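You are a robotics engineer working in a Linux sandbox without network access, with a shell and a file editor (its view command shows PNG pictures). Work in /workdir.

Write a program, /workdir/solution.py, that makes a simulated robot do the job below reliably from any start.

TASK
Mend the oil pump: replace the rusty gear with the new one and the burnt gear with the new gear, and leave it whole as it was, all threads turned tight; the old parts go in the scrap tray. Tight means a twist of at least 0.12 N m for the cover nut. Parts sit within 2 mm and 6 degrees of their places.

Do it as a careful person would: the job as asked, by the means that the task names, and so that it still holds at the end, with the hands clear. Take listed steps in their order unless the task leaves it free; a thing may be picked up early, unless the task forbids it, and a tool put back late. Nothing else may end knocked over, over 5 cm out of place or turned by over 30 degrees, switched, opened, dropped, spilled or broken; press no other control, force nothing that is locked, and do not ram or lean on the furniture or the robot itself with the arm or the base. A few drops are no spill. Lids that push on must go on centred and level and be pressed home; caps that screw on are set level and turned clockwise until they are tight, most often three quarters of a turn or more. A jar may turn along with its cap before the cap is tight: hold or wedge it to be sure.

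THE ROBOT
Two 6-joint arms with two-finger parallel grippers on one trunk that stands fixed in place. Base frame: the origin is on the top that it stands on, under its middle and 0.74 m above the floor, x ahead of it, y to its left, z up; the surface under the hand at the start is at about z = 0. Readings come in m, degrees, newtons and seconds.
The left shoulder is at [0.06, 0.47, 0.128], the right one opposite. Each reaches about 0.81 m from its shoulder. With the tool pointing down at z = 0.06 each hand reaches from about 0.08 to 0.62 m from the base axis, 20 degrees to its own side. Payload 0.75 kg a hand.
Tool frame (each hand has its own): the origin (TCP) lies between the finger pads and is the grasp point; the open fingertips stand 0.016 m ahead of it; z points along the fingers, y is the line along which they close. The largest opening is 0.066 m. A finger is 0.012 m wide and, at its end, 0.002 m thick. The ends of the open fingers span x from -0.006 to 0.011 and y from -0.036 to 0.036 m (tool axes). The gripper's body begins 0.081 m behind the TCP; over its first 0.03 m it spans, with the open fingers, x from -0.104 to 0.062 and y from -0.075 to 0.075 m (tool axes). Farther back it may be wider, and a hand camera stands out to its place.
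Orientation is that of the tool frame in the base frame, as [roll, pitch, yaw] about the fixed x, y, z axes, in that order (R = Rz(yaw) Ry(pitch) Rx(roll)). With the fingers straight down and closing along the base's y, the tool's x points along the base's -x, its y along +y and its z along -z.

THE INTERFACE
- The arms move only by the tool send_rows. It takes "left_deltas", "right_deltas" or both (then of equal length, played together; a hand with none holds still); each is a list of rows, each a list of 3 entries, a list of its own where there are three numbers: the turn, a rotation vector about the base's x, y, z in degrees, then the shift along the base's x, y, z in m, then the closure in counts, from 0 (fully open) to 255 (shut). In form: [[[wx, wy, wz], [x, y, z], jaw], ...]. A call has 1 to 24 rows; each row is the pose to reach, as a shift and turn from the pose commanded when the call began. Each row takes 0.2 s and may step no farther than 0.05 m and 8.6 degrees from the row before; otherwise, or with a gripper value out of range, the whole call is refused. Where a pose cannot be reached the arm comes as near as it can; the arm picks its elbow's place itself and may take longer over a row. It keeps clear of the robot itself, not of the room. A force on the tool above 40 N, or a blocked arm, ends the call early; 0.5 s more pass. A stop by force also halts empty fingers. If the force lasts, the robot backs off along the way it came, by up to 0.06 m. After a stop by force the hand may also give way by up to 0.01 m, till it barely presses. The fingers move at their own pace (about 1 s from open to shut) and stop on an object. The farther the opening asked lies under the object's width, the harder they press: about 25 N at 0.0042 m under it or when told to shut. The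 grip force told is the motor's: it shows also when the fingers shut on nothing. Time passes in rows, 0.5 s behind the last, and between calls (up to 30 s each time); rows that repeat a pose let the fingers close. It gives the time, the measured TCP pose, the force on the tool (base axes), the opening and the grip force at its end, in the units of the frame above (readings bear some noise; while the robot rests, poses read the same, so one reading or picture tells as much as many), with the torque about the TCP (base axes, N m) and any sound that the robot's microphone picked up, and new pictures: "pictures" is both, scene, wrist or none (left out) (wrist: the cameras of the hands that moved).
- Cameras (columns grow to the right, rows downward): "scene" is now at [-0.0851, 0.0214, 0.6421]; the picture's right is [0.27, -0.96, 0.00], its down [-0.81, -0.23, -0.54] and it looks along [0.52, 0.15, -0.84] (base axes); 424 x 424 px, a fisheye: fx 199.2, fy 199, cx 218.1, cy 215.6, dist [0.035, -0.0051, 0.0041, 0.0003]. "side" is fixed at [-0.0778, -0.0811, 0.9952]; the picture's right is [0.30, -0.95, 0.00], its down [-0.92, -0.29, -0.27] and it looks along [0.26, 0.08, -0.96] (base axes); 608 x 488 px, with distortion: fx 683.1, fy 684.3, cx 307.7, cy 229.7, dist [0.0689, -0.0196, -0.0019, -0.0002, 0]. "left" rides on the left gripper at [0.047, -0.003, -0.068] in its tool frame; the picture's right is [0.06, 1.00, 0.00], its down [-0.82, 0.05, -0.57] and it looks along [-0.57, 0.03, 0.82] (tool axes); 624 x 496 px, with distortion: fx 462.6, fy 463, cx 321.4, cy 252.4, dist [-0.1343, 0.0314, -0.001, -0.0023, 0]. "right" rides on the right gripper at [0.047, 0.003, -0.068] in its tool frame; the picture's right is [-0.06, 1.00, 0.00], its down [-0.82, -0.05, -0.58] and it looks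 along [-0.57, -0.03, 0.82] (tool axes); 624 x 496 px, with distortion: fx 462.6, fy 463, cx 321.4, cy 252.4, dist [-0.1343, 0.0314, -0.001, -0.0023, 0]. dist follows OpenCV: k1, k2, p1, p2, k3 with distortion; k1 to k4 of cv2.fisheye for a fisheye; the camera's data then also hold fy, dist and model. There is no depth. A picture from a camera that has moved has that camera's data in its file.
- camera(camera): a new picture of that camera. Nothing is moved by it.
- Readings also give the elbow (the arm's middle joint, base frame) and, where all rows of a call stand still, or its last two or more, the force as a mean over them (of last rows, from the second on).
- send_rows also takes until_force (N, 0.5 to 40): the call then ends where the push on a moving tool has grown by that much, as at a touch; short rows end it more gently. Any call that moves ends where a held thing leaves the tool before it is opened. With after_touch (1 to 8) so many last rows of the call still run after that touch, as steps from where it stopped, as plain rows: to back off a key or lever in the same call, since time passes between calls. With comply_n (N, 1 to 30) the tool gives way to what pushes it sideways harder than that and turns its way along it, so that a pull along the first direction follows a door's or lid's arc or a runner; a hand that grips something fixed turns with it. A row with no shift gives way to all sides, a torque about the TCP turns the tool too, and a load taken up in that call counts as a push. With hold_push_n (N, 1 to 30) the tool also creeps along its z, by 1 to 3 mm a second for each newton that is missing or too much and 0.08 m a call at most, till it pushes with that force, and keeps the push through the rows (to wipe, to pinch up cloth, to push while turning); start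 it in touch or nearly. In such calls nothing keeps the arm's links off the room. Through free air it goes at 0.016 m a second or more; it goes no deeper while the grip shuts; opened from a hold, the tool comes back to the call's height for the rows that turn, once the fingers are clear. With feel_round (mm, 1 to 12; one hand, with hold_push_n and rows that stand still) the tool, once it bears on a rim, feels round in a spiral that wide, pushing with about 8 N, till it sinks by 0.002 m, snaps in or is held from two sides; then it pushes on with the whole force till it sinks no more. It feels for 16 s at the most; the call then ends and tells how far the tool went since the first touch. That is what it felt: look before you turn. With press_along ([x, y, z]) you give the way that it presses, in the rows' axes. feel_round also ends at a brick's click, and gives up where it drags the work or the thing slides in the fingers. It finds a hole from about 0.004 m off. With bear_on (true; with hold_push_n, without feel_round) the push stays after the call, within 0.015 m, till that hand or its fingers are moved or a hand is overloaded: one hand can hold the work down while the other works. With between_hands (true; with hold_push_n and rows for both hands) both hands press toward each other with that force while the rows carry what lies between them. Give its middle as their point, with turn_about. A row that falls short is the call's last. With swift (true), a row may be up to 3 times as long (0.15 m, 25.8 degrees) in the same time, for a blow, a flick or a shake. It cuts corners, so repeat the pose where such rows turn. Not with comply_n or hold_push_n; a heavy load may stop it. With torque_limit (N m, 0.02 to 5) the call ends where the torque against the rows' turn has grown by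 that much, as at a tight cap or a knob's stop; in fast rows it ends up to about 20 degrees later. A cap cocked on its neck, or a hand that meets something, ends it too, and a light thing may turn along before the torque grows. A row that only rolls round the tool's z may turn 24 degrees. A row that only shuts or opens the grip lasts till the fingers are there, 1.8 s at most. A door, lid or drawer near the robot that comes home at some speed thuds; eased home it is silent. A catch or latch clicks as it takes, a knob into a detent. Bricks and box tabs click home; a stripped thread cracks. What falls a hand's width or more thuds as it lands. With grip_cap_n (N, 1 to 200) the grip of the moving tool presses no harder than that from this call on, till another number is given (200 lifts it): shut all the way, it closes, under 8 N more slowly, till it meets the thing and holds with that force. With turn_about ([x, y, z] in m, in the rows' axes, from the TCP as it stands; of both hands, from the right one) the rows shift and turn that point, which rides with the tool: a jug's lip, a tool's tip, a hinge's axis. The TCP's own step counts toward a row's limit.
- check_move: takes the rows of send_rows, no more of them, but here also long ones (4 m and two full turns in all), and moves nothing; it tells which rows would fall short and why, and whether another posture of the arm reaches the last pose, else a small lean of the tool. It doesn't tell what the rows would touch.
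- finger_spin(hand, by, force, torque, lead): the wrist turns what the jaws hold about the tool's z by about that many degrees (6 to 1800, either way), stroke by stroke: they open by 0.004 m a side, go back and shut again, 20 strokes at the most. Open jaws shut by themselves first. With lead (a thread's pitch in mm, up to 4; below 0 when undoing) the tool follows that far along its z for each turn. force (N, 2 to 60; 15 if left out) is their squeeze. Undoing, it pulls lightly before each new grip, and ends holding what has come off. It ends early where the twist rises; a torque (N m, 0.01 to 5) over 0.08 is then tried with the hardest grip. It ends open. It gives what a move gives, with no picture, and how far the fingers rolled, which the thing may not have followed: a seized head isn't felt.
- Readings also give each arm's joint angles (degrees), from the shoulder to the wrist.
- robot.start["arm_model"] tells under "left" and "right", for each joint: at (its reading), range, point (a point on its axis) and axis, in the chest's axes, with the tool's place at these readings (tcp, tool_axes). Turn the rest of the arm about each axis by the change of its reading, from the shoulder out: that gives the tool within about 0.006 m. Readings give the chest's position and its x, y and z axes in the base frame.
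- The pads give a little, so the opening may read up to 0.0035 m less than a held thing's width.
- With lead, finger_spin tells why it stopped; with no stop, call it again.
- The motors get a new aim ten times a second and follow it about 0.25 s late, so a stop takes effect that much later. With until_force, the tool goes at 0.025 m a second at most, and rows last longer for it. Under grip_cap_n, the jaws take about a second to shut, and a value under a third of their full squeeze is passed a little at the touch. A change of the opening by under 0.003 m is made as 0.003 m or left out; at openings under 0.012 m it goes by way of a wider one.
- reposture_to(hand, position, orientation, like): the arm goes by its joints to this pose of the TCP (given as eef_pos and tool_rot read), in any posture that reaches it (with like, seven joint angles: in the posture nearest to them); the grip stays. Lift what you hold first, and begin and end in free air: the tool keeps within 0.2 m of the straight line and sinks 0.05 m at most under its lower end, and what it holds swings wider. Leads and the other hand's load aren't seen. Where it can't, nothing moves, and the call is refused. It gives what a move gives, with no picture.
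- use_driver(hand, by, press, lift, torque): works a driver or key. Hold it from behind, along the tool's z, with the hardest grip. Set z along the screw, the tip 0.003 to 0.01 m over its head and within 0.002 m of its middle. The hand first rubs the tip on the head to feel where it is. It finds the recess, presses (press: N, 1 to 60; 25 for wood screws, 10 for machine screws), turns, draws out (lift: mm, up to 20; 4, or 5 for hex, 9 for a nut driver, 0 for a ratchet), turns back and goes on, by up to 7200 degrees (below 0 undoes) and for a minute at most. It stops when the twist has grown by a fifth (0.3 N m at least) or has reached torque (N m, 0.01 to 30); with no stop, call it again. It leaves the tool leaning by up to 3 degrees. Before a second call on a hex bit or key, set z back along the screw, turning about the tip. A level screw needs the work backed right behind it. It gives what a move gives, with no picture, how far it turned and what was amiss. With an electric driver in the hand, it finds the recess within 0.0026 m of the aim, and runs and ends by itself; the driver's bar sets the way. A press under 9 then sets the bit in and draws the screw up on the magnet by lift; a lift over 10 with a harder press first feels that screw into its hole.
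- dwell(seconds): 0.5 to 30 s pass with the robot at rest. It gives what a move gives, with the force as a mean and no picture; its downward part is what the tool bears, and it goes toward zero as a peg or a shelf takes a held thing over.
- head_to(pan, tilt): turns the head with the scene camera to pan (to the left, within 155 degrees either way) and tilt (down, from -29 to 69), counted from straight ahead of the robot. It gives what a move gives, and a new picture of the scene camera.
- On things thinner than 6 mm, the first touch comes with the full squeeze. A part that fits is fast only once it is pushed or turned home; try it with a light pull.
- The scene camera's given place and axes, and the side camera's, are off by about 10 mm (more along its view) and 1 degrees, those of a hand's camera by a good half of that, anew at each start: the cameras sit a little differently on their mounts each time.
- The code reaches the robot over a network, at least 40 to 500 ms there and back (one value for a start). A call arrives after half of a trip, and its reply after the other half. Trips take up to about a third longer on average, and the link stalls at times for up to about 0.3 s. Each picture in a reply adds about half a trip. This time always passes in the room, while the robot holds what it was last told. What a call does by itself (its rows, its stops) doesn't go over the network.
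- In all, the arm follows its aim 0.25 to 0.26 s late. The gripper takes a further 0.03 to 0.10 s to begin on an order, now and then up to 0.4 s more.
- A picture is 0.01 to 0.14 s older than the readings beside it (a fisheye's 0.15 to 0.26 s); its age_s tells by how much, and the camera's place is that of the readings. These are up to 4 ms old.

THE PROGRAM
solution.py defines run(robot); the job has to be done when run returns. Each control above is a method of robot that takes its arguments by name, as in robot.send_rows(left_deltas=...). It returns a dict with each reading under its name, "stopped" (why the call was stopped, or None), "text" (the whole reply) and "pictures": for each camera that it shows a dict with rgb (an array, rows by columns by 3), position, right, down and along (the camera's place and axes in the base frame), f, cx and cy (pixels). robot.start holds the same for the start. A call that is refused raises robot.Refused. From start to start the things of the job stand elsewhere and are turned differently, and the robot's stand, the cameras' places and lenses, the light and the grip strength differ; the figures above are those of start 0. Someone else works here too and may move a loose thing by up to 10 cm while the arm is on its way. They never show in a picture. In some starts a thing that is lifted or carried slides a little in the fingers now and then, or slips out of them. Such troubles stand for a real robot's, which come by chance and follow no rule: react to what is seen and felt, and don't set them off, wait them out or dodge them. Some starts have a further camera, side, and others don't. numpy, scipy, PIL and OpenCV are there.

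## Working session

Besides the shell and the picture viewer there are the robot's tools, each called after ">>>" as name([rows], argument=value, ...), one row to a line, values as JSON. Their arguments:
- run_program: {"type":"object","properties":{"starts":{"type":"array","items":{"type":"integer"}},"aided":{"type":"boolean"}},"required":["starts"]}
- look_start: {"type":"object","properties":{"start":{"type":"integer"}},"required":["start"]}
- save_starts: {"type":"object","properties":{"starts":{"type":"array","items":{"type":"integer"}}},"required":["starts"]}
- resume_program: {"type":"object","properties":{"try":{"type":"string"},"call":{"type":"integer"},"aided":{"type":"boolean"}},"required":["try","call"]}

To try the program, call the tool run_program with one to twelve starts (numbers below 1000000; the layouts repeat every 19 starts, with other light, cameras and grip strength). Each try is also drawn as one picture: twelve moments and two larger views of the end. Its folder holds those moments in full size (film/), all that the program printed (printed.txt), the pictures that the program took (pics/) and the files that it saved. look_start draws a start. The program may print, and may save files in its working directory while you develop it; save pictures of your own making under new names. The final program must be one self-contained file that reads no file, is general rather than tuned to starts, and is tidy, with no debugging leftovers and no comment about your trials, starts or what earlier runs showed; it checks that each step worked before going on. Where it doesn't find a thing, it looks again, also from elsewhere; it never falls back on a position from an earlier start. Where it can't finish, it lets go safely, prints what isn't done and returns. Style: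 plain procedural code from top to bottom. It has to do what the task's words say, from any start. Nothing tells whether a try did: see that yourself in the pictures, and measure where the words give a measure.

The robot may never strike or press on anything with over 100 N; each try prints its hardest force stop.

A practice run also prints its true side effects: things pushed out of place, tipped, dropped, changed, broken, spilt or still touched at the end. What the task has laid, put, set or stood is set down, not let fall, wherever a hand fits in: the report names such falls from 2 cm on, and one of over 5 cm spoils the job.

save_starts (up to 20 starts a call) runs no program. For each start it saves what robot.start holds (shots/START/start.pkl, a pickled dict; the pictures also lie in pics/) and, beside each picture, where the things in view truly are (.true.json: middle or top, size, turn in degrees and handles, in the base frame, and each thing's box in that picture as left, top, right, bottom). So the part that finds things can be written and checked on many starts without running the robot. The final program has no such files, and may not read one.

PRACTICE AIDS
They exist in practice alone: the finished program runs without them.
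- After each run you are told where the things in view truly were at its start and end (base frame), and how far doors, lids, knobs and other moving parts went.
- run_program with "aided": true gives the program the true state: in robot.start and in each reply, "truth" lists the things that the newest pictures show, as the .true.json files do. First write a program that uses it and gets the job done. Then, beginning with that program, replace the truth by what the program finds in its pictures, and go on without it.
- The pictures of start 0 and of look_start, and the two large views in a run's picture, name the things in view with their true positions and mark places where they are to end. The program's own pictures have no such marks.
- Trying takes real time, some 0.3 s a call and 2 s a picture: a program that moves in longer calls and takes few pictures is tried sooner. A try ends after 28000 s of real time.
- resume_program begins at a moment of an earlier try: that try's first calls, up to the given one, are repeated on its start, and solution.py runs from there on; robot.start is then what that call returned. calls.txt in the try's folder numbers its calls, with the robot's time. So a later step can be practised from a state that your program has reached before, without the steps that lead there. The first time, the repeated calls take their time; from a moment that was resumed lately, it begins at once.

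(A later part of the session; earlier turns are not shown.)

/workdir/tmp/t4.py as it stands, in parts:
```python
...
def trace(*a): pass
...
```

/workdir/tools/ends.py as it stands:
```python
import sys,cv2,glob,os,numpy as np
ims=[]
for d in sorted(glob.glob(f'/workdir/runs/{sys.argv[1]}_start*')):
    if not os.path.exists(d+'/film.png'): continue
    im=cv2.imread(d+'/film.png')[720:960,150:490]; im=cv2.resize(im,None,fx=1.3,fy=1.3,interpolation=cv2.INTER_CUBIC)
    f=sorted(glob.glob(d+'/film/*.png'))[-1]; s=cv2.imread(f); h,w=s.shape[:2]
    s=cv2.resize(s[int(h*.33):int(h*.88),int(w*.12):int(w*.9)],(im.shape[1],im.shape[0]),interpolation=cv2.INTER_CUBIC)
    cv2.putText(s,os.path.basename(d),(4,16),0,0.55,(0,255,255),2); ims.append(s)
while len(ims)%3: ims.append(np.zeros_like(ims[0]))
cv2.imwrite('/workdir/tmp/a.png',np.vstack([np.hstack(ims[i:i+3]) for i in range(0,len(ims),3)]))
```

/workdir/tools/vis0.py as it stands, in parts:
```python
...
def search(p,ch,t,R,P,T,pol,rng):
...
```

```bash
cd /workdir && ls runs/044_start304 runs/044_start304/pics | head -30; head -c 1500 runs/044_start304/printed.txt; tail -5 runs/044_start304/calls.txt
```

```text
runs/044_start304:
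calls.txt
film
film.png
pics
printed.txt
solution.py

runs/044_start304/pics:
000_left.json
000_left.png
000_right.json
000_right.png
000_scene.json
000_scene.png
000_side.json
000_side.png
006_scene.json
006_scene.png
009_right.json
009_right.png
013_right.json
013_right.png
016_right.json
016_right.png
020_right.json
020_right.png
024_right.json
024_right.png
027_right.json
The pump is mended.
1321 2174.2 s send_rows
1322 2176.1 s send_rows
1323 2177.4 s send_rows
1324 2177.8 s check_move
1325 2182.1 s send_rows
```

```bash
cd /workdir && ls -t exp | head -8; ls -d runs/03[3-7]*; for d in runs/03[3-7]*114*; do wc -l $d/solution.py; tail -25 $d/solution.py; cat $d/printed.txt | head -20; done; ls runs/044_start304/pics | grep png | tail -22 | tr '\n' ' '; echo; ls runs/044_start305/pics | grep png | tail -32 | tr '\n' ' '
```

```text
full.py
t2.py
t1.py
probe.py
e10.py
e9.py
e8.py
e7.py
runs/037_start114
6 runs/037_start114/solution.py
def run(robot):
    r = robot.start
    print("at resume", r["right_moment"], r["right_finger_gap"], r["right_tool_rot"])
    for k in range(3):
        r = robot.send_rows(right_deltas=[[[0, 0, -2.5], [0, 0, 0], 255]] * 2)
        print(k, r["right_moment"], r["right_finger_gap"], r["right_tool_rot"])
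at resume [0.16, -0.09, 0.31] 0.0132 [-179.1, 0.2, -92.8]
0 [-0.2, -0.06, 0.31] 0.0132 [-178.8, 0.1, -95.1]
1 [-0.15, 0.09, 0.36] 0.0135 [-178.9, 0.1, -97.4]
2 [-0.13, 0.22, 0.31] 0.0138 [-178.8, 0.1, -100.4]
833_right.png 847_right.png 852_right.png 884_right.png 887_right.png 890_right.png 893_right.png 896_right.png 899_right.png 918_right.png 921_right.png 924_right.png 927_right.png 954_right.png 957_right.png 960_right.png 963_right.png 966_right.png 969_right.png 973_right.png 980_right.png 984_right.png 
673_right.png 699_right.png 702_right.png 705_right.png 708_right.png 711_right.png 715_right.png 726_right.png 731_right.png 768_right.png 772_right.png 775_right.png 778_right.png 781_right.png 784_right.png 807_right.png 810_right.png 813_right.png 816_right.png 819_right.png 822_right.png 826_right.png 838_right.png 843_right.png 881_right.png 884_right.png 887_right.png 890_right.png 895_right.png 908_right.png 912_right.png 919_right.png 
```

```bash
cd /workdir && for r in 304 305; do echo == $r; ls runs/044_start$r/pics | grep png | sed 's/_right.png//' | sort -n | tail -36 | tr '\n' ' '; echo; done; python - <<'E'
for r in (304,305):
    L=[l.split() for l in open(f'/workdir/runs/044_start{r}/calls.txt')]
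    t=[float(l[1]) for l in L]
    a=980 if r==304 else 840
    print(r,' '.join(f"{L[i][0]}:{t[i]-t[i-1]:.1f}{'c' if 'check' in L[i][3] else ''}" for i in range(a,a+130)))
E
```

```text
== 304
893 896 899 918 921 924 927 954 957 960 963 966 969 973 980 984 1018 1021 1024 1027 1032 1041 1045 1062 1154 1157 1161 1173 1177 1191 1261 1264 1268 1281 1285 1318 
== 305
810 813 816 819 822 826 838 843 881 884 887 890 895 908 912 919 1034 1037 1041 1053 1057 1070 1128 1131 1135 1149 1153 1184 1192 1196 1225 1228 1232 1244 1248 1271 
304 981:1.1 982:1.0 983:1.1 984:1.1 985:1.1 986:1.1 987:1.1 988:1.6 989:1.5 990:1.4 991:1.5 992:1.1 993:1.3 994:1.3 995:1.0 996:2.4 997:1.3 998:1.8 999:2.9 1000:1.1 1001:1.1 1002:2.7 1003:2.9 1004:1.1 1005:1.1 1006:1.1 1007:1.1 1008:1.1 1009:1.0 1010:2.9 1011:2.9 1012:1.1 1013:1.1 1014:1.1 1015:2.7 1016:2.9 1017:1.0 1018:1.1 1019:1.1 1020:1.1 1021:1.1 1022:1.1 1023:2.8 1024:2.9 1025:1.1 1026:1.1 1027:1.1 1028:2.9 1029:2.9 1030:2.8 1031:3.3 1032:1.1 1033:1.1 1034:2.7 1035:2.9 1036:2.9 1037:2.9 1038:3.0 1039:2.9 1040:3.0 1041:2.9 1042:1.1 1043:1.1 1044:1.1 1045:1.0 1046:2.7 1047:2.9 1048:2.7 1049:3.0 1050:2.7 1051:3.1 1052:2.8 1053:2.9 1054:2.9 1055:2.9 1056:3.0 1057:2.9 1058:1.1 1059:1.1 1060:2.5 1061:1.2 1062:1.0 1063:1.1 1064:1.1 1065:1.1 1066:1.1 1067:3.1 1068:1.1 1069:1.0 1070:1.7 1071:1.1 1072:1.1 1073:1.2 1074:1.1 1075:1.0 1076:1.1 1077:1.1 1078:1.1 1079:1.1 1080:1.8 1081:1.3 1082:0.4c 1083:2.5 1084:2.1 1085:1.1 1086:0.6c 1087:3.1 1088:1.1 1089:2.6 1090:0.5c 1091:2.0 1092:1.1 1093:1.4 1094:1.0 1095:1.1 1096:1.1 1097:1.1 1098:1.1 1099:1.1 1100:1.0 1101:1.1 1102:1.9 1103:1.1 1104:1.1 1105:0.9c 1106:1.1 1107:3.6 1108:1.1 1109:1.4 1110:1.0
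305 841:1.0 842:1.0 843:1.0 844:0.9 845:1.8 846:1.0 847:1.0 848:0.8c 849:1.4 850:2.7 851:1.0 852:1.2 853:0.9 854:1.1 855:0.9 856:1.3 857:1.2 858:1.2 859:2.1 860:1.1 861:1.2 862:1.7 863:2.8 864:1.0 865:0.9 866:0.9 867:1.0 868:2.6 869:2.8 870:0.9 871:0.9 872:2.6 873:2.8 874:2.6 875:2.7 876:1.0 877:1.0 878:2.6 879:2.9 880:1.0 881:0.9 882:1.0 883:0.9 884:1.0 885:1.0 886:2.6 887:2.8 888:1.0 889:0.9 890:2.8 891:2.7 892:1.0 893:1.0 894:2.6 895:2.7 896:2.8 897:2.9 898:0.9 899:1.0 900:0.9 901:2.6 902:2.7 903:1.0 904:0.9 905:1.0 906:0.9 907:1.0 908:1.0 909:2.7 910:2.8 911:1.0 912:0.9 913:1.0 914:0.9 915:1.0 916:1.0 917:2.7 918:2.8 919:1.0 920:1.0 921:1.0 922:0.9 923:2.6 924:2.8 925:0.9 926:1.0 927:2.6 928:2.7 929:1.1 930:0.9 931:1.0 932:1.0 933:1.0 934:1.1 935:2.8 936:2.7 937:1.2 938:1.0 939:2.6 940:2.8 941:0.9 942:2.6 943:2.8 944:2.4 945:1.0 946:0.9 947:1.1 948:0.9 949:1.0 950:0.9 951:2.8 952:0.9 953:1.1 954:1.6 955:0.9 956:1.0 957:1.0 958:1.1 959:1.2 960:0.9 961:1.0 962:1.0 963:1.0 964:1.0 965:1.8 966:1.1 967:0.3c 968:3.3 969:2.2 970:1.0
```

```bash
cd /workdir && cp solution.py final_0737.py && cp runs/037_start114/solution.py solution.py
```

```text
(no output)
```

>>> resume_program(try="044_start304", call=1079)

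```text
start 304: the program ran to its end; ended at 1757 s after 3 calls; force stops 0; side effects: op nut0 is still touched; picture: runs/045_start304/film.png
truly, at the start (base frame, m): new gear middle [0.151, -0.031, 0.026], turned 170.0 degrees; new gear middle [0.433, -0.229, 0.02], turned 92.0 degrees; pump cover middle [0.286, -0.02, 0.061], turned -90.0 degrees; cover nut middle [0.25, 0.027, 0.063], turned -90.0 degrees; cover nut middle [0.25, -0.067, 0.063], turned -90.0 degrees; cover nut middle [0.322, -0.02, 0.063], turned -90.0 degrees; scrap tray top [0.248, 0.192, 0.004], turned -53.0 degrees; gear rack middle [0.344, -0.24, 0.01], turned -90.0 degrees; scrap tray middle [0.248, 0.192, 0.014], turned -53.0 degrees; leaflet middle [0.513, 0.06, 0.133], turned -95.0 degrees; spanner middle [0.55, -0.42, 0.004], turned -30.0 degrees
truly, at the end (base frame, m): new gear middle [0.28, -0.038, 0.042], turned 143.0 degrees; new gear middle [0.28, -0.002, 0.042], turned 127.0 degrees; pump cover middle [0.287, -0.019, 0.061], turned -90.0 degrees; cover nut middle [0.25, 0.027, 0.063], turned -82.0 degrees; cover nut middle [0.17, -0.089, 0.007], turned 9.0 degrees; cover nut middle [0.219, -0.144, 0.007], turned -11.0 degrees; rusty gear middle [0.221, 0.223, 0.027], turned -154.0 degrees; burnt gear middle [0.269, 0.174, 0.027], turned -76.0 degrees; scrap tray top [0.248, 0.192, 0.004], turned -53.0 degrees; scrap tray middle [0.248, 0.192, 0.014], turned -53.0 degrees; leaflet middle [0.513, 0.06, 0.133], turned -95.0 degrees; gear rack middle [0.344, -0.24, 0.01], turned -90.0 degrees
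at resume [-0.19, 0.11, 0.27] 0.013 [-179.2, 0.6, -108.2]
0 [0.17, 0.03, 0.29] 0.0132 [-179.1, 0.6, -110.4]
1 [-0.24, 0.1, 0.28] 0.0132 [-179.1, 0.6, -112.6]
2 [0.23, -0.01, 0.29] 0.0132 [-179.0, 0.6, -115.2]
```

>>> resume_program(try="044_start305", call=964)

```text
start 305: the program ran to its end; ended at 1403 s after 3 calls; force stops 0; side effects: op nut0 is still touched; picture: runs/046_start305/film.png
truly, at the start (base frame, m): new gear middle [0.148, -0.071, 0.026], turned -86.0 degrees; new gear middle [0.155, -0.152, 0.026], turned 172.0 degrees; pump cover middle [0.236, 0.03, 0.061], turned -90.0 degrees; cover nut middle [0.2, 0.077, 0.063], turned -90.0 degrees; cover nut middle [0.2, -0.017, 0.063], turned -90.0 degrees; cover nut middle [0.272, 0.03, 0.063], turned -90.0 degrees; scrap tray top [0.157, 0.25, 0.004], turned -117.0 degrees; leaflet middle [0.495, -0.024, 0.133], turned -88.0 degrees; gear rack middle [0.295, -0.19, 0.01], turned -90.0 degrees; scrap tray middle [0.157, 0.25, 0.014], turned -117.0 degrees
truly, at the end (base frame, m): new gear middle [0.23, 0.012, 0.042], turned -109.0 degrees; new gear middle [0.23, 0.048, 0.042], turned -164.0 degrees; pump cover middle [0.237, 0.031, 0.061], turned -90.0 degrees; cover nut middle [0.2, 0.077, 0.063], turned -10.0 degrees; cover nut middle [0.217, -0.142, 0.007], turned 90.0 degrees; cover nut middle [0.262, -0.077, 0.007], turned -10.0 degrees; rusty gear middle [0.164, 0.287, 0.027], turned -154.0 degrees; burnt gear middle [0.133, 0.228, 0.027], turned -47.0 degrees; scrap tray top [0.157, 0.25, 0.004], turned -117.0 degrees; scrap tray middle [0.157, 0.25, 0.014], turned -117.0 degrees; gear rack middle [0.295, -0.19, 0.01], turned -90.0 degrees; leaflet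 middle [0.495, -0.024, 0.133], turned -88.0 degrees
at resume [-0.23, 0.01, 0.22] 0.0143 [179.0, 0.4, -111.4]
0 [-0.18, 0.14, 0.22] 0.0146 [179.2, 0.4, -113.9]
1 [-0.05, 0.05, 0.19] 0.0146 [179.2, 0.3, -116.4]
2 [-0.1, 0.13, 0.18] 0.015 [179.4, 0.3, -119.0]
```

```bash
cd /workdir && cp final_0737.py solution.py && python - <<'E'
import glob,re
for d in sorted(glob.glob('runs/0[34]*')):
    try: L=open(d+'/trace.txt').read().splitlines()
    except: continue
    out=[];cur=[]
    for l in L:
        m=re.search(r'twist (\S+) (\S+)',l)
        if m: cur.append((float(m[1]),float(m[2])))
        m=re.search(r'tight after (\d+) (\S+) running (\S+)',l)
        if m:
            out.append(f"{m[1]}+{float(m[2]):.0f} r{float(m[3]):.2f} "+'/'.join(f'{a:.2f}@{b:.1f}' for a,b in cur[-3:])); cur=[]
    if out: print(d[5:], ' | '.join(out))
E
```

```text
030_start38 17+5 r0.03 0.15@12.9/0.23@13.3 | 17+15 r0.03 0.20@12.9/0.20@13.3/0.26@13.3 | 17+100 r0.03 0.13@12.9/0.16@12.9/0.24@13.3
030_start39 17+5 r0.03 0.12@13.0/0.21@13.0 | 17+10 r0.03 0.13@13.0/0.19@13.0/0.20@13.0 | 17+20 r0.02 0.09@13.0/0.22@13.0
030_start45 17+5 r0.02 0.12@12.9/0.20@12.9 | 17+10 r0.03 0.12@12.9/0.19@12.9/0.26@12.9 | 17+10 r0.03 0.10@12.9/0.17@12.9/0.24@12.9
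030_start47 17+5 r0.01 0.12@13.3/0.22@13.3 | 17+10 r0.02 0.13@13.3/0.16@13.3/0.26@13.3 | 17+15 r0.01 0.17@13.3/0.19@13.3/0.22@13.6
030_start53 17+5 r0.02 0.11@13.0/0.20@13.0 | 17+10 r0.03 0.10@13.3/0.18@13.0/0.25@13.3 | 17+5 r0.02 0.07@13.0/0.12@13.0/0.21@13.3
030_start55 17+15 r0.03 0.11@13.2/0.17@13.2/0.23@13.2 | 17+15 r0.02 0.17@13.2/0.20@13.2/0.26@13.2 | 17+10 r0.02 0.15@13.2/0.20@13.2/0.29@13.2
038_start107 17+5 r0.02 0.13@13.0/0.24@13.0 | 17+5 r0.01 0.07@13.0/0.15@13.0/0.24@13.0 | 17+10 r0.02 0.09@13.0/0.19@13.0/0.24@13.0
038_start109 17+10 r0.01 0.07@12.9/0.18@13.2/0.21@13.2 | 17+10 r0.04 0.06@12.9/0.14@12.9/0.24@13.2 | 17+10 r0.03 0.10@12.9/0.17@12.9/0.23@13.2
038_start2051 17+10 r0.03 0.15@13.0/0.19@13.2/0.31@13.2 | 17+10 r0.04 0.09@13.0/0.14@13.2/0.26@13.2 | 17+5 r0.02 0.10@13.0/0.20@13.0
038_start22 17+5 r0.03 0.08@12.9/0.13@12.9/0.21@12.9 | 17+10 r0.04 0.19@12.9/0.23@12.9 | 17+10 r0.04 0.10@12.9/0.20@12.9/0.27@12.9
038_start24 17+5 r0.02 0.06@13.1/0.13@13.1/0.22@12.9 | 17+15 r0.03 0.18@12.9/0.19@13.1/0.28@13.3 | 17+10 r0.02 0.11@12.9/0.16@12.9/0.32@13.1
039_start0 17+10 r0.01 0.09@13.1/0.17@13.1/0.20@13.3 | 17+5 r0.01 0.11@13.3/0.24@13.3 | 17+10 r0.01 0.15@13.3/0.19@13.3/0.29@13.3
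039_start1 17+10 r0.02 0.12@12.9/0.19@12.9/0.28@13.3 | 17+15 r0.03 0.18@12.9/0.20@13.3/0.28@13.3 | 17+10 r0.02 0.13@12.9/0.18@12.9/0.24@13.3
039_start109 17+5 r0.02 0.07@12.9/0.20@12.9/0.22@13.2 | 17+15 r0.04 0.10@12.9/0.18@13.2/0.28@13.2 | 17+5 r0.03 0.12@12.9/0.21@12.9
039_start12 17+5 r0.03 0.08@13.1/0.15@13.1/0.23@13.1 | 17+5 r0.03 0.14@13.1/0.14@13.1/0.21@13.1 | 17+10 r0.01 0.10@13.1/0.19@13.1/0.26@13.1
039_start15 17+5 r0.01 0.14@13.0/0.21@13.3 | 17+10 r0.01 0.12@13.0/0.19@13.3/0.26@13.3 | 17+5 r0.01 0.10@13.3/0.22@13.3
039_start8 17+5 r0.02 0.09@13.0/0.20@13.0/0.21@13.1 | 17+5 r0.03 0.07@13.0/0.15@13.0/0.22@13.1 | 17+5 r0.04 0.08@13.0/0.17@13.1/0.23@13.1
040_start109 17+5 r0.02 0.06@12.9/0.14@12.9/0.22@13.2 | 17+5 r0.00 0.06@13.2/0.14@13.2/0.20@12.9 | 17+5 r0.02 0.11@12.9/0.21@12.9
041_start120 17+5 r-0.00 0.07@13.2/0.16@13.2/0.23@13.2 | 17+5 r0.00 0.07@13.1/0.19@13.2/0.23@13.2 | 17+5 r0.01 0.12@13.2/0.22@13.3
041_start121 17+10 r0.02 0.09@13.2/0.16@13.2/0.26@13.3 | 17+10 r0.01 0.13@13.1/0.18@13.2/0.25@13.3 | 17+10 r0.01 0.09@13.1/0.16@13.2/0.25@13.3
041_start123 17+10 r0.03 0.15@13.3/0.19@13.3/0.29@13.3 | 17+10 r0.04 0.16@13.3/0.19@13.3/0.24@13.3 | 17+10 r0.02 0.13@13.3/0.18@13.3/0.26@13.3
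041_start124 17+5 r0.01 0.13@13.2/0.21@13.2 | 17+10 r0.04 0.08@13.2/0.14@13.2/0.21@13.4 | 17+10 r0.03 0.12@13.2/0.18@13.2/0.24@13.4
041_start130 17+5 r0.05 0.08@13.0/0.20@13.0 | 17+5 r0.02 0.07@13.0/0.11@13.0/0.20@13.0 | 17+10 r0.03 0.09@13.0/0.19@13.0/0.26@13.2
041_start131 17+10 r0.02 0.15@12.9/0.16@13.3/0.30@13.3 | 17+15 r0.02 0.15@12.9/0.20@13.3/0.28@13.3 | 17+5 r0.05 0.07@12.9/0.21@12.9
042_start123 17+10 r0.02 0.15@13.3/0.19@13.3/0.25@13.3 | 17+20 r0.05 0.20@13.3/0.20@13.3/0.17@14.0 | 17+5 r0.01 0.07@13.3/0.17@13.3/0.21@13.3
042_start136 17+10 r0.06 0.12@13.2/0.17@13.2/0.22@13.3 | 17+15 r0.06 0.11@13.2/0.19@13.2/0.24@13.3 | 17+5 r0.04 0.18@13.2/0.22@13.2
042_start137 17+5 r0.02 0.11@13.2/0.26@13.2 | 17+5 r-0.00 0.07@13.2/0.13@13.2/0.25@13.2 | 17+10 r0.02 0.13@13.2/0.19@13.2/0.26@13.2
042_start139 17+5 r0.02 0.15@13.1/0.21@13.3 | 17+10 r0.04 0.11@13.1/0.19@13.3/0.24@13.3 | 17+10 r0.02 0.12@13.3/0.16@13.6/0.23@13.8
042_start15 17+10 r0.01 0.16@13.0/0.19@13.3/0.30@13.3 | 17+10 r0.02 0.13@13.0/0.15@13.3/0.24@13.3 | 17+10 r0.02 0.07@13.0/0.10@13.3/0.20@13.3
043_start12 17+5 r0.03 0.14@13.1/0.25@13.1 | 17+10 r0.03 0.11@13.1/0.16@13.1/0.27@13.1 | 17+10 r0.03 0.12@13.1/0.20@13.1/0.27@13.1
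```

```bash
cd /workdir && cat src/20_arm.py
```

```text
# ---------------------------------------------------------------- the arm

JOINTS = [0, 1, 3, 4, 5, 6]
BAND = np.array([0.18, 0.85, 0.45, 0.40, 0.45, 0.28]) * DEG     # how far a joint may trail its aim
DRAG = np.array([0.12, 0.65, 0.30, 0.25, 0.30, 0.18]) * DEG     # how far it trails after a long move
DRAG_AT_ONCE = np.array([0.08, 0.60, 0.10, 0.0, 0.0, 0.05]) * DEG   # and after a very short one
LEAST = np.array([0.04, 0.08, 0.10, 0.15, 0.15, 0.20]) * DEG    # the least correction worth trying
SAG = np.array([0.0, -1.0, -0.45, 0.0, 0.0, 0.0]) * DEG         # command minus reading, at rest
FULL_GAP = 66 * MM
TIP, WRIST = 16 * MM, 204 * MM                                  # ahead of and behind the TCP


def make_arm(robot, hand):
    start = robot.start
    model, chest = start["arm_model"][hand], np.array(start["chest position"])
    arm = dict(robot=robot, hand=hand, asked=FULL_GAP, rest=SAG, offsets=np.zeros(6), rise=0.0, load=NO_LOAD, adrift=False,
               room=robot_solids(), mat=np.ones(3), pump_sights=[], finger_sights=[],
               zero=np.radians(model["at"])[JOINTS], limits=np.radians(model["range"])[JOINTS],
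               points=np.array(model["point"])[JOINTS] + chest, axes=unit(np.array(model["axis"])[JOINTS]),
               tool=pose(model["tcp"] + chest, Rotation.from_matrix(np.transpose(model["tool_axes"])).as_matrix()))
    take_reading(arm, start)
    arm["aim"] = arm["q"] + SAG
    arm["mount"] = arm["told_mount"] = inverse(read_pose(arm)) @ camera_pose(start["pictures"][hand])
    return arm


def camera_pose(picture):
    axes = np.transpose([picture["right"], picture["down"], picture["along"]])
    return pose(picture["position"], Rotation.from_matrix(axes).as_matrix())


def read_pose(arm):
    reply, hand = arm["reply"], arm["hand"]
    return pose(reply[hand + "_eef_pos"], Rotation.from_euler("xyz", reply[hand + "_tool_rot"], True).as_matrix())


def take_reading(arm, reply):
    arm["reply"] = reply
    arm["q"] = solve(arm, read_pose(arm), np.radians(reply[arm["hand"] + "_joint angles"])[JOINTS])
    arm["gap"] = reply[arm["hand"] + "_finger_gap"]


def chain(arm, q):
    """The tool's pose at these joint angles, and its Jacobian."""
    frame, axes, points = np.eye(4), [], []
    for axis, point, angle in zip(arm["axes"], arm["points"], q - arm["zero"]):
        axes.append(frame[:3, :3] @ axis)
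        points.append(apply(frame, point))
        step = turn(axis * angle)
        frame = frame @ pose(point - step @ point, step)
    frame = frame @ arm["tool"]
    return frame, np.vstack([np.cross(axes, frame[:3, 3] - points).T, np.transpose(axes)])


def solve(arm, goal, q):
    for _ in range(60):
        frame, jacobian = chain(arm, q)
        miss = difference(goal, frame)
        if np.abs(miss).max() < 1e-6:
            break
        step = np.linalg.solve(jacobian.T @ jacobian + 1e-6 * np.eye(6), jacobian.T @ miss)
        q = q + step * min(1.0, 0.3 / max(np.abs(step).max(), 1e-9))
    return q


def tool_at(arm, q=None):
    """Where the tool truly is at these joint readings."""
    return shifted(chain(arm, (arm["q"] if q is None else q) + arm["offsets"])[0], arm["rise"] * Z)


def joints_near(arm, goal, q):
    return solve(arm, shifted(goal, -arm["rise"] * Z), q + arm["offsets"]) - arm["offsets"]


def within_limits(arm, q):
    return (q > arm["limits"][:, 0] + 4 * DEG).all() and (q < arm["limits"][:, 1] - 4 * DEG).all() and q[4] > 18 * DEG


def joints_for(arm, goal):
    """The right arm's joint readings, elbow up and wrist bent, at a pose of the tool; None if it is out of reach."""
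    wrist = goal[:3, 3] - WRIST * goal[:3, 2]
    out = wrist - arm["points"][1]
    if not 0.16 < np.linalg.norm(out) < 0.598:
        return None
    bearing = np.arctan2(out[1], out[0])
    q = joints_near(arm, hand_pose(wrist - WRIST * Z, bearing), np.r_[bearing, 20 * DEG, 90 * DEG, 0, 70 * DEG, 0])
    q = np.r_[(q + arm["offsets"])[:3], 0, 0, 0]
    straight, jacobian = chain(arm, q)
    axes = np.c_[jacobian[3:, 3:5], np.cross(jacobian[3:, 3], jacobian[3:, 4])]
    q[3:] = Rotation.from_matrix(axes.T @ goal[:3, :3] @ straight[:3, :3].T @ axes).as_euler("XYX")
    q = joints_near(arm, goal, q - arm["offsets"])
    reached = np.abs(difference(tool_at(arm, q), goal)).max() < 1e-4
    return q if reached and within_limits(arm, q) and abs(q[3]) < 110 * DEG else None


def rows_for(arm, aims, gaps):
    """The rows that lead from the present aim through these aims and openings."""
    origin, rows, swing = chain(arm, arm["aim"])[0], [], np.zeros(3)
    for aim, gap in zip(aims, gaps):
        change = difference(chain(arm, aim)[0], origin)
        swing = min(change[3:], change[3:] - 2 * np.pi * unit(change[3:]), key=lambda way: np.linalg.norm(way - swing))
        rows.append([np.degrees(swing).tolist(), change[:3].tolist(), round(255 * (1 - gap / FULL_GAP))])
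    return {arm["hand"] + "_deltas": rows}


def send(arm, aims, gaps=None, **options):
    """Plays joint aims, each with its opening, with more rows between far ones; False if the arm stopped or fell short."""
    steps = []
    for begin, end, gap in zip([arm["aim"], *aims], aims, gaps or [arm["asked"]] * len(aims)):
        change = difference(chain(arm, end)[0], chain(arm, begin)[0])
        limit = 22 * DEG if np.abs(end - begin)[:5].max() < 1e-9 else 7.5 * DEG
        count = int(max(np.linalg.norm(change[:3]) / 0.044, np.linalg.norm(change[3:]) / limit,
                        np.abs(end - begin).max() / 22 / DEG)) + 1
        steps += [(begin + (end - begin) * (k + 1) / count, min(gap, FULL_GAP)) for k in range(count)]
    for first in range(0, len(steps), 24):
        batch = steps[first:first + 24]
        take_reading(arm, arm["robot"].send_rows(**rows_for(arm, *zip(*batch)), **options))
        arm["aim"], arm["asked"] = batch[-1]
        if arm["reply"]["stopped"] or "out of reach" in arm["reply"]["text"]:
            arm["aim"], arm["adrift"] = arm["q"] if arm["reply"]["stopped"] else idle(arm), True
            trace("TEXT halted", arm["reply"]["text"][-200:])
            return False
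    return True


def restate(arm, frame):
    """In free air, gives the robot a whole pose close by as its aim: rows only give changes, and a stop moves their origin."""
    take_reading(arm, arm["robot"].reposture_to(
        hand=arm["hand"], position=frame[:3, 3].tolist(), like=arm["reply"][arm["hand"] + "_joint angles"],
        orientation=Rotation.from_matrix(frame[:3, :3]).as_euler("xyz", True).tolist()))
    arm["aim"], arm["adrift"], arm["rest"] = solve(arm, frame, arm["q"]), False, SAG


def move(arm, aims):
    """Plays aims in free air, and learns from the lag where the middle of each joint's dead band lies."""
    before = arm["q"]
    if not send(arm, aims):
        raise Stuck(arm["reply"]["stopped"] or "the arm fell short of a pose")
    lag, moved = arm["aim"] - arm["q"], arm["q"] - before
    if (np.abs(lag - arm["rest"]) > BAND + 0.7 * DEG).any(): trace("  LAG", (lag - arm["rest"]) / DEG, arm["reply"][arm["hand"] + "_ft_force"])
    rest = np.where(np.abs(moved) > 1.5 * DEG, 0.5 * (arm["rest"] + lag - np.sign(moved) * DRAG), arm["rest"])
    arm["rest"] = np.clip(np.clip(rest, lag - BAND, lag + BAND), SAG - 1.6 * DEG, SAG + 1.6 * DEG)


def idle(arm):
    """The aims in the middle of the joints' dead bands, at which the hand neither pushes nor creeps."""
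    return arm["q"] + arm["rest"]


def slack(arm):
    return arm["aim"] - idle(arm)


def relax(arm):
    send(arm, [idle(arm)])


def aim_for(arm, q):
    """The aim that takes the joints from where they are to q, across their dead bands."""
    miss = q - arm["q"]
    drag = np.sign(miss) * np.minimum(DRAG, DRAG_AT_ONCE + 0.25 * np.abs(miss))
    aim = q + arm["rest"] + drag
    aim = np.where((arm["aim"] - aim) * miss > 0, np.where(np.abs(slack(arm)) < 1.01 * BAND, arm["aim"] + miss, aim), aim)
    return np.where(np.abs(miss) > LEAST, aim, idle(arm))


def line(arm, begin, end):
    """Joint steps that take the TCP along a straight line."""
    start, goal = tool_at(arm, begin)[:3, 3], tool_at(arm, end)[:3, 3]
    count = int(max(np.linalg.norm(goal - start) / 0.03, np.abs(end - begin).max() / (6.5 * DEG))) + 1
    steps = []
    for share in np.arange(1, count + 1) / count:
        q = begin + share * (end - begin)
        on_line = joints_near(arm, pose(start + share * (goal - start), tool_at(arm, q)[:3, :3]), q)
        steps.append(on_line if np.abs(on_line - q).max() < 0.8 else q)
    return steps


def follow(arm, end):
    lag = aim_for(arm, end) - end
    move(arm, [q + lag for q in line(arm, arm["q"], end)])


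def glide(arm, goal):
    """Moves the tool on a straight line through free air, to a pose not far off."""
    end = joints_near(arm, goal, arm["q"])
    if np.abs(difference(tool_at(arm, end), goal)).max() > 1e-3:
        raise Stuck("a place is out of reach")
    follow(arm, end)


def miss_at(arm, goal, point):
    """How far a point of the tool's frame is from where it would be at the goal."""
    return apply(goal, point) - apply(tool_at(arm), point)


def settle(arm, goal, within=1.5 * MM, tries=6):
    """Brings the tool onto a pose close by in a few corrections of all joints."""
    q = joints_near(arm, goal, arm["q"])
    for _ in range(tries):
        if np.linalg.norm(miss_at(arm, goal, TIP * Z)) < within and np.abs(q - arm["q"]).max() < 0.3 * DEG + within / 0.3:
            break
        move(arm, [aim_for(arm, q)])


def go(arm, goal, within=1.5 * MM):
    glide(arm, goal)
    settle(arm, goal, within)


def pinpoint(arm, goal, point, within=0.45 * MM):
    """Trims the place of a point of the tool with the waist, the shoulder and the wrist.

    The wrist cannot make small steps, so it swings away and comes back from the same side each time."""
    trimmed, wrist = [0, 1, 4], None
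    for attempt in range(30):
        miss = miss_at(arm, goal, point)
        if np.hypot(*miss[:2]) < within * (1 + attempt / 30) and abs(miss[2]) < 1 * MM:
            relax(arm)
            miss = miss_at(arm, goal, point)
            if np.hypot(*miss[:2]) < within * (1.3 + attempt / 30):
                trace("pinpoint", attempt, miss * 1e3)
                return
        frame, jacobian = chain(arm, arm["q"] + arm["offsets"])
        levers = (jacobian[:3] + np.cross(jacobian[3:].T, frame[:3, :3] @ point).T)[:, trimmed]
        need = np.linalg.solve(levers, miss)
        worth = np.abs(need) * np.linalg.norm(levers, axis=0) > [0.55 * within, 0.8 * MM, 0.7 * within]
        aim = arm["aim"].copy()
        for joint, change in zip(trimmed[:2], need * worth):
            way = np.sign(change)
            aim[joint] += 0.8 * change + way * max(DRAG_AT_ONCE[joint] - way * slack(arm)[joint], 0)
        if worth[2]:
            wrist = arm["q"][4] + need[2] + arm["rest"][4] + DRAG[4] if wrist is None else wrist + 0.6 * need[2]
            aim[4] = wrist
        move(arm, [aim - 1.1 * DEG * np.eye(6)[4]] * (2 * int(worth[2])) + [aim])
    relax(arm)


def sink(arm, depth):
    """Lowers the tool with the shoulder alone, which leaves the other joints where they were trimmed."""
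    angle = -depth / chain(arm, arm["q"] + arm["offsets"])[1][2, 1]
    change = np.eye(6)[1] * (angle + np.sign(angle) * DRAG[1] - slack(arm)[1])
    send(arm, [arm["aim"] + 0.5 * change, arm["aim"] + change])


def dive(arm, goal, height, point):
    """Brings a point of the tool exactly onto its place at the goal: trimmed at this height, then lowered."""
    q = joints_near(arm, goal, arm["q"])
    q[1] += height / chain(arm, q + arm["offsets"])[1][2, 1]
    above = tool_at(arm, q)
    go(arm, shifted(above, 8 * MM * Z))
    settle(arm, above)
    pinpoint(arm, above, point)
    sink(arm, -miss_at(arm, goal, point)[2])


def lower(arm, goal, force=8):
    """Lowers the tool onto a pose in short steps until it bears on something; gives how far above the pose that was."""
    height = -miss_at(arm, goal, np.zeros(3))[2]
    for aimed in np.arange(height - 3 * MM, -24 * MM, -3 * MM):
        free = send(arm, [aim_for(arm, joints_near(arm, shifted(goal, aimed * Z), arm["q"]))])
        height = -miss_at(arm, goal, np.zeros(3))[2]
        trace("   lower", aimed * 1e3, miss_at(arm, goal, TIP * Z) * 1e3, arm["reply"]["right_ft_force"])
        if not free or push(arm) > force:
            break
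    relax(arm)
    return height


def lift(arm, guided, height):
    """Raises the tool straight up by a height, the guided part of it in short steps."""
    start = tool_at(arm)
    for rise in np.arange(4 * MM, guided, 4 * MM):
        move(arm, [aim_for(arm, joints_near(arm, shifted(start, rise * Z), arm["q"]))])
        if rise - (tool_at(arm)[2, 3] - start[2, 3]) > 14 * MM:
            relax(arm)
            raise Stuck("something holds the part down")
    glide(arm, shifted(start, height * Z))


def rolled(aim, angle):
    """An aim with the hand turned about its own axis, counter-clockwise as seen from behind it."""
    return aim - np.eye(6)[5] * angle


def push(arm):
    """The force with which the tool presses down, the joints' friction included."""
    return arm["reply"][arm["hand"] + "_ft_force"][2]


def twist(arm):
    """The torque against a clockwise turn of the hand about its own axis."""
    return -read_pose(arm)[:3, 2] @ arm["reply"][arm["hand"] + "_moment"]


def set_gap(arm, gap):
    """Lets the arm relax, then opens or shuts the fingers."""
    send(arm, [idle(arm)] * 4, [arm["asked"]] * 2 + [gap] * 2)
```

```bash
cd /workdir && cmp solution.py final_0737.py && python tools/ends.py 044
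```

```text
(no output)
```

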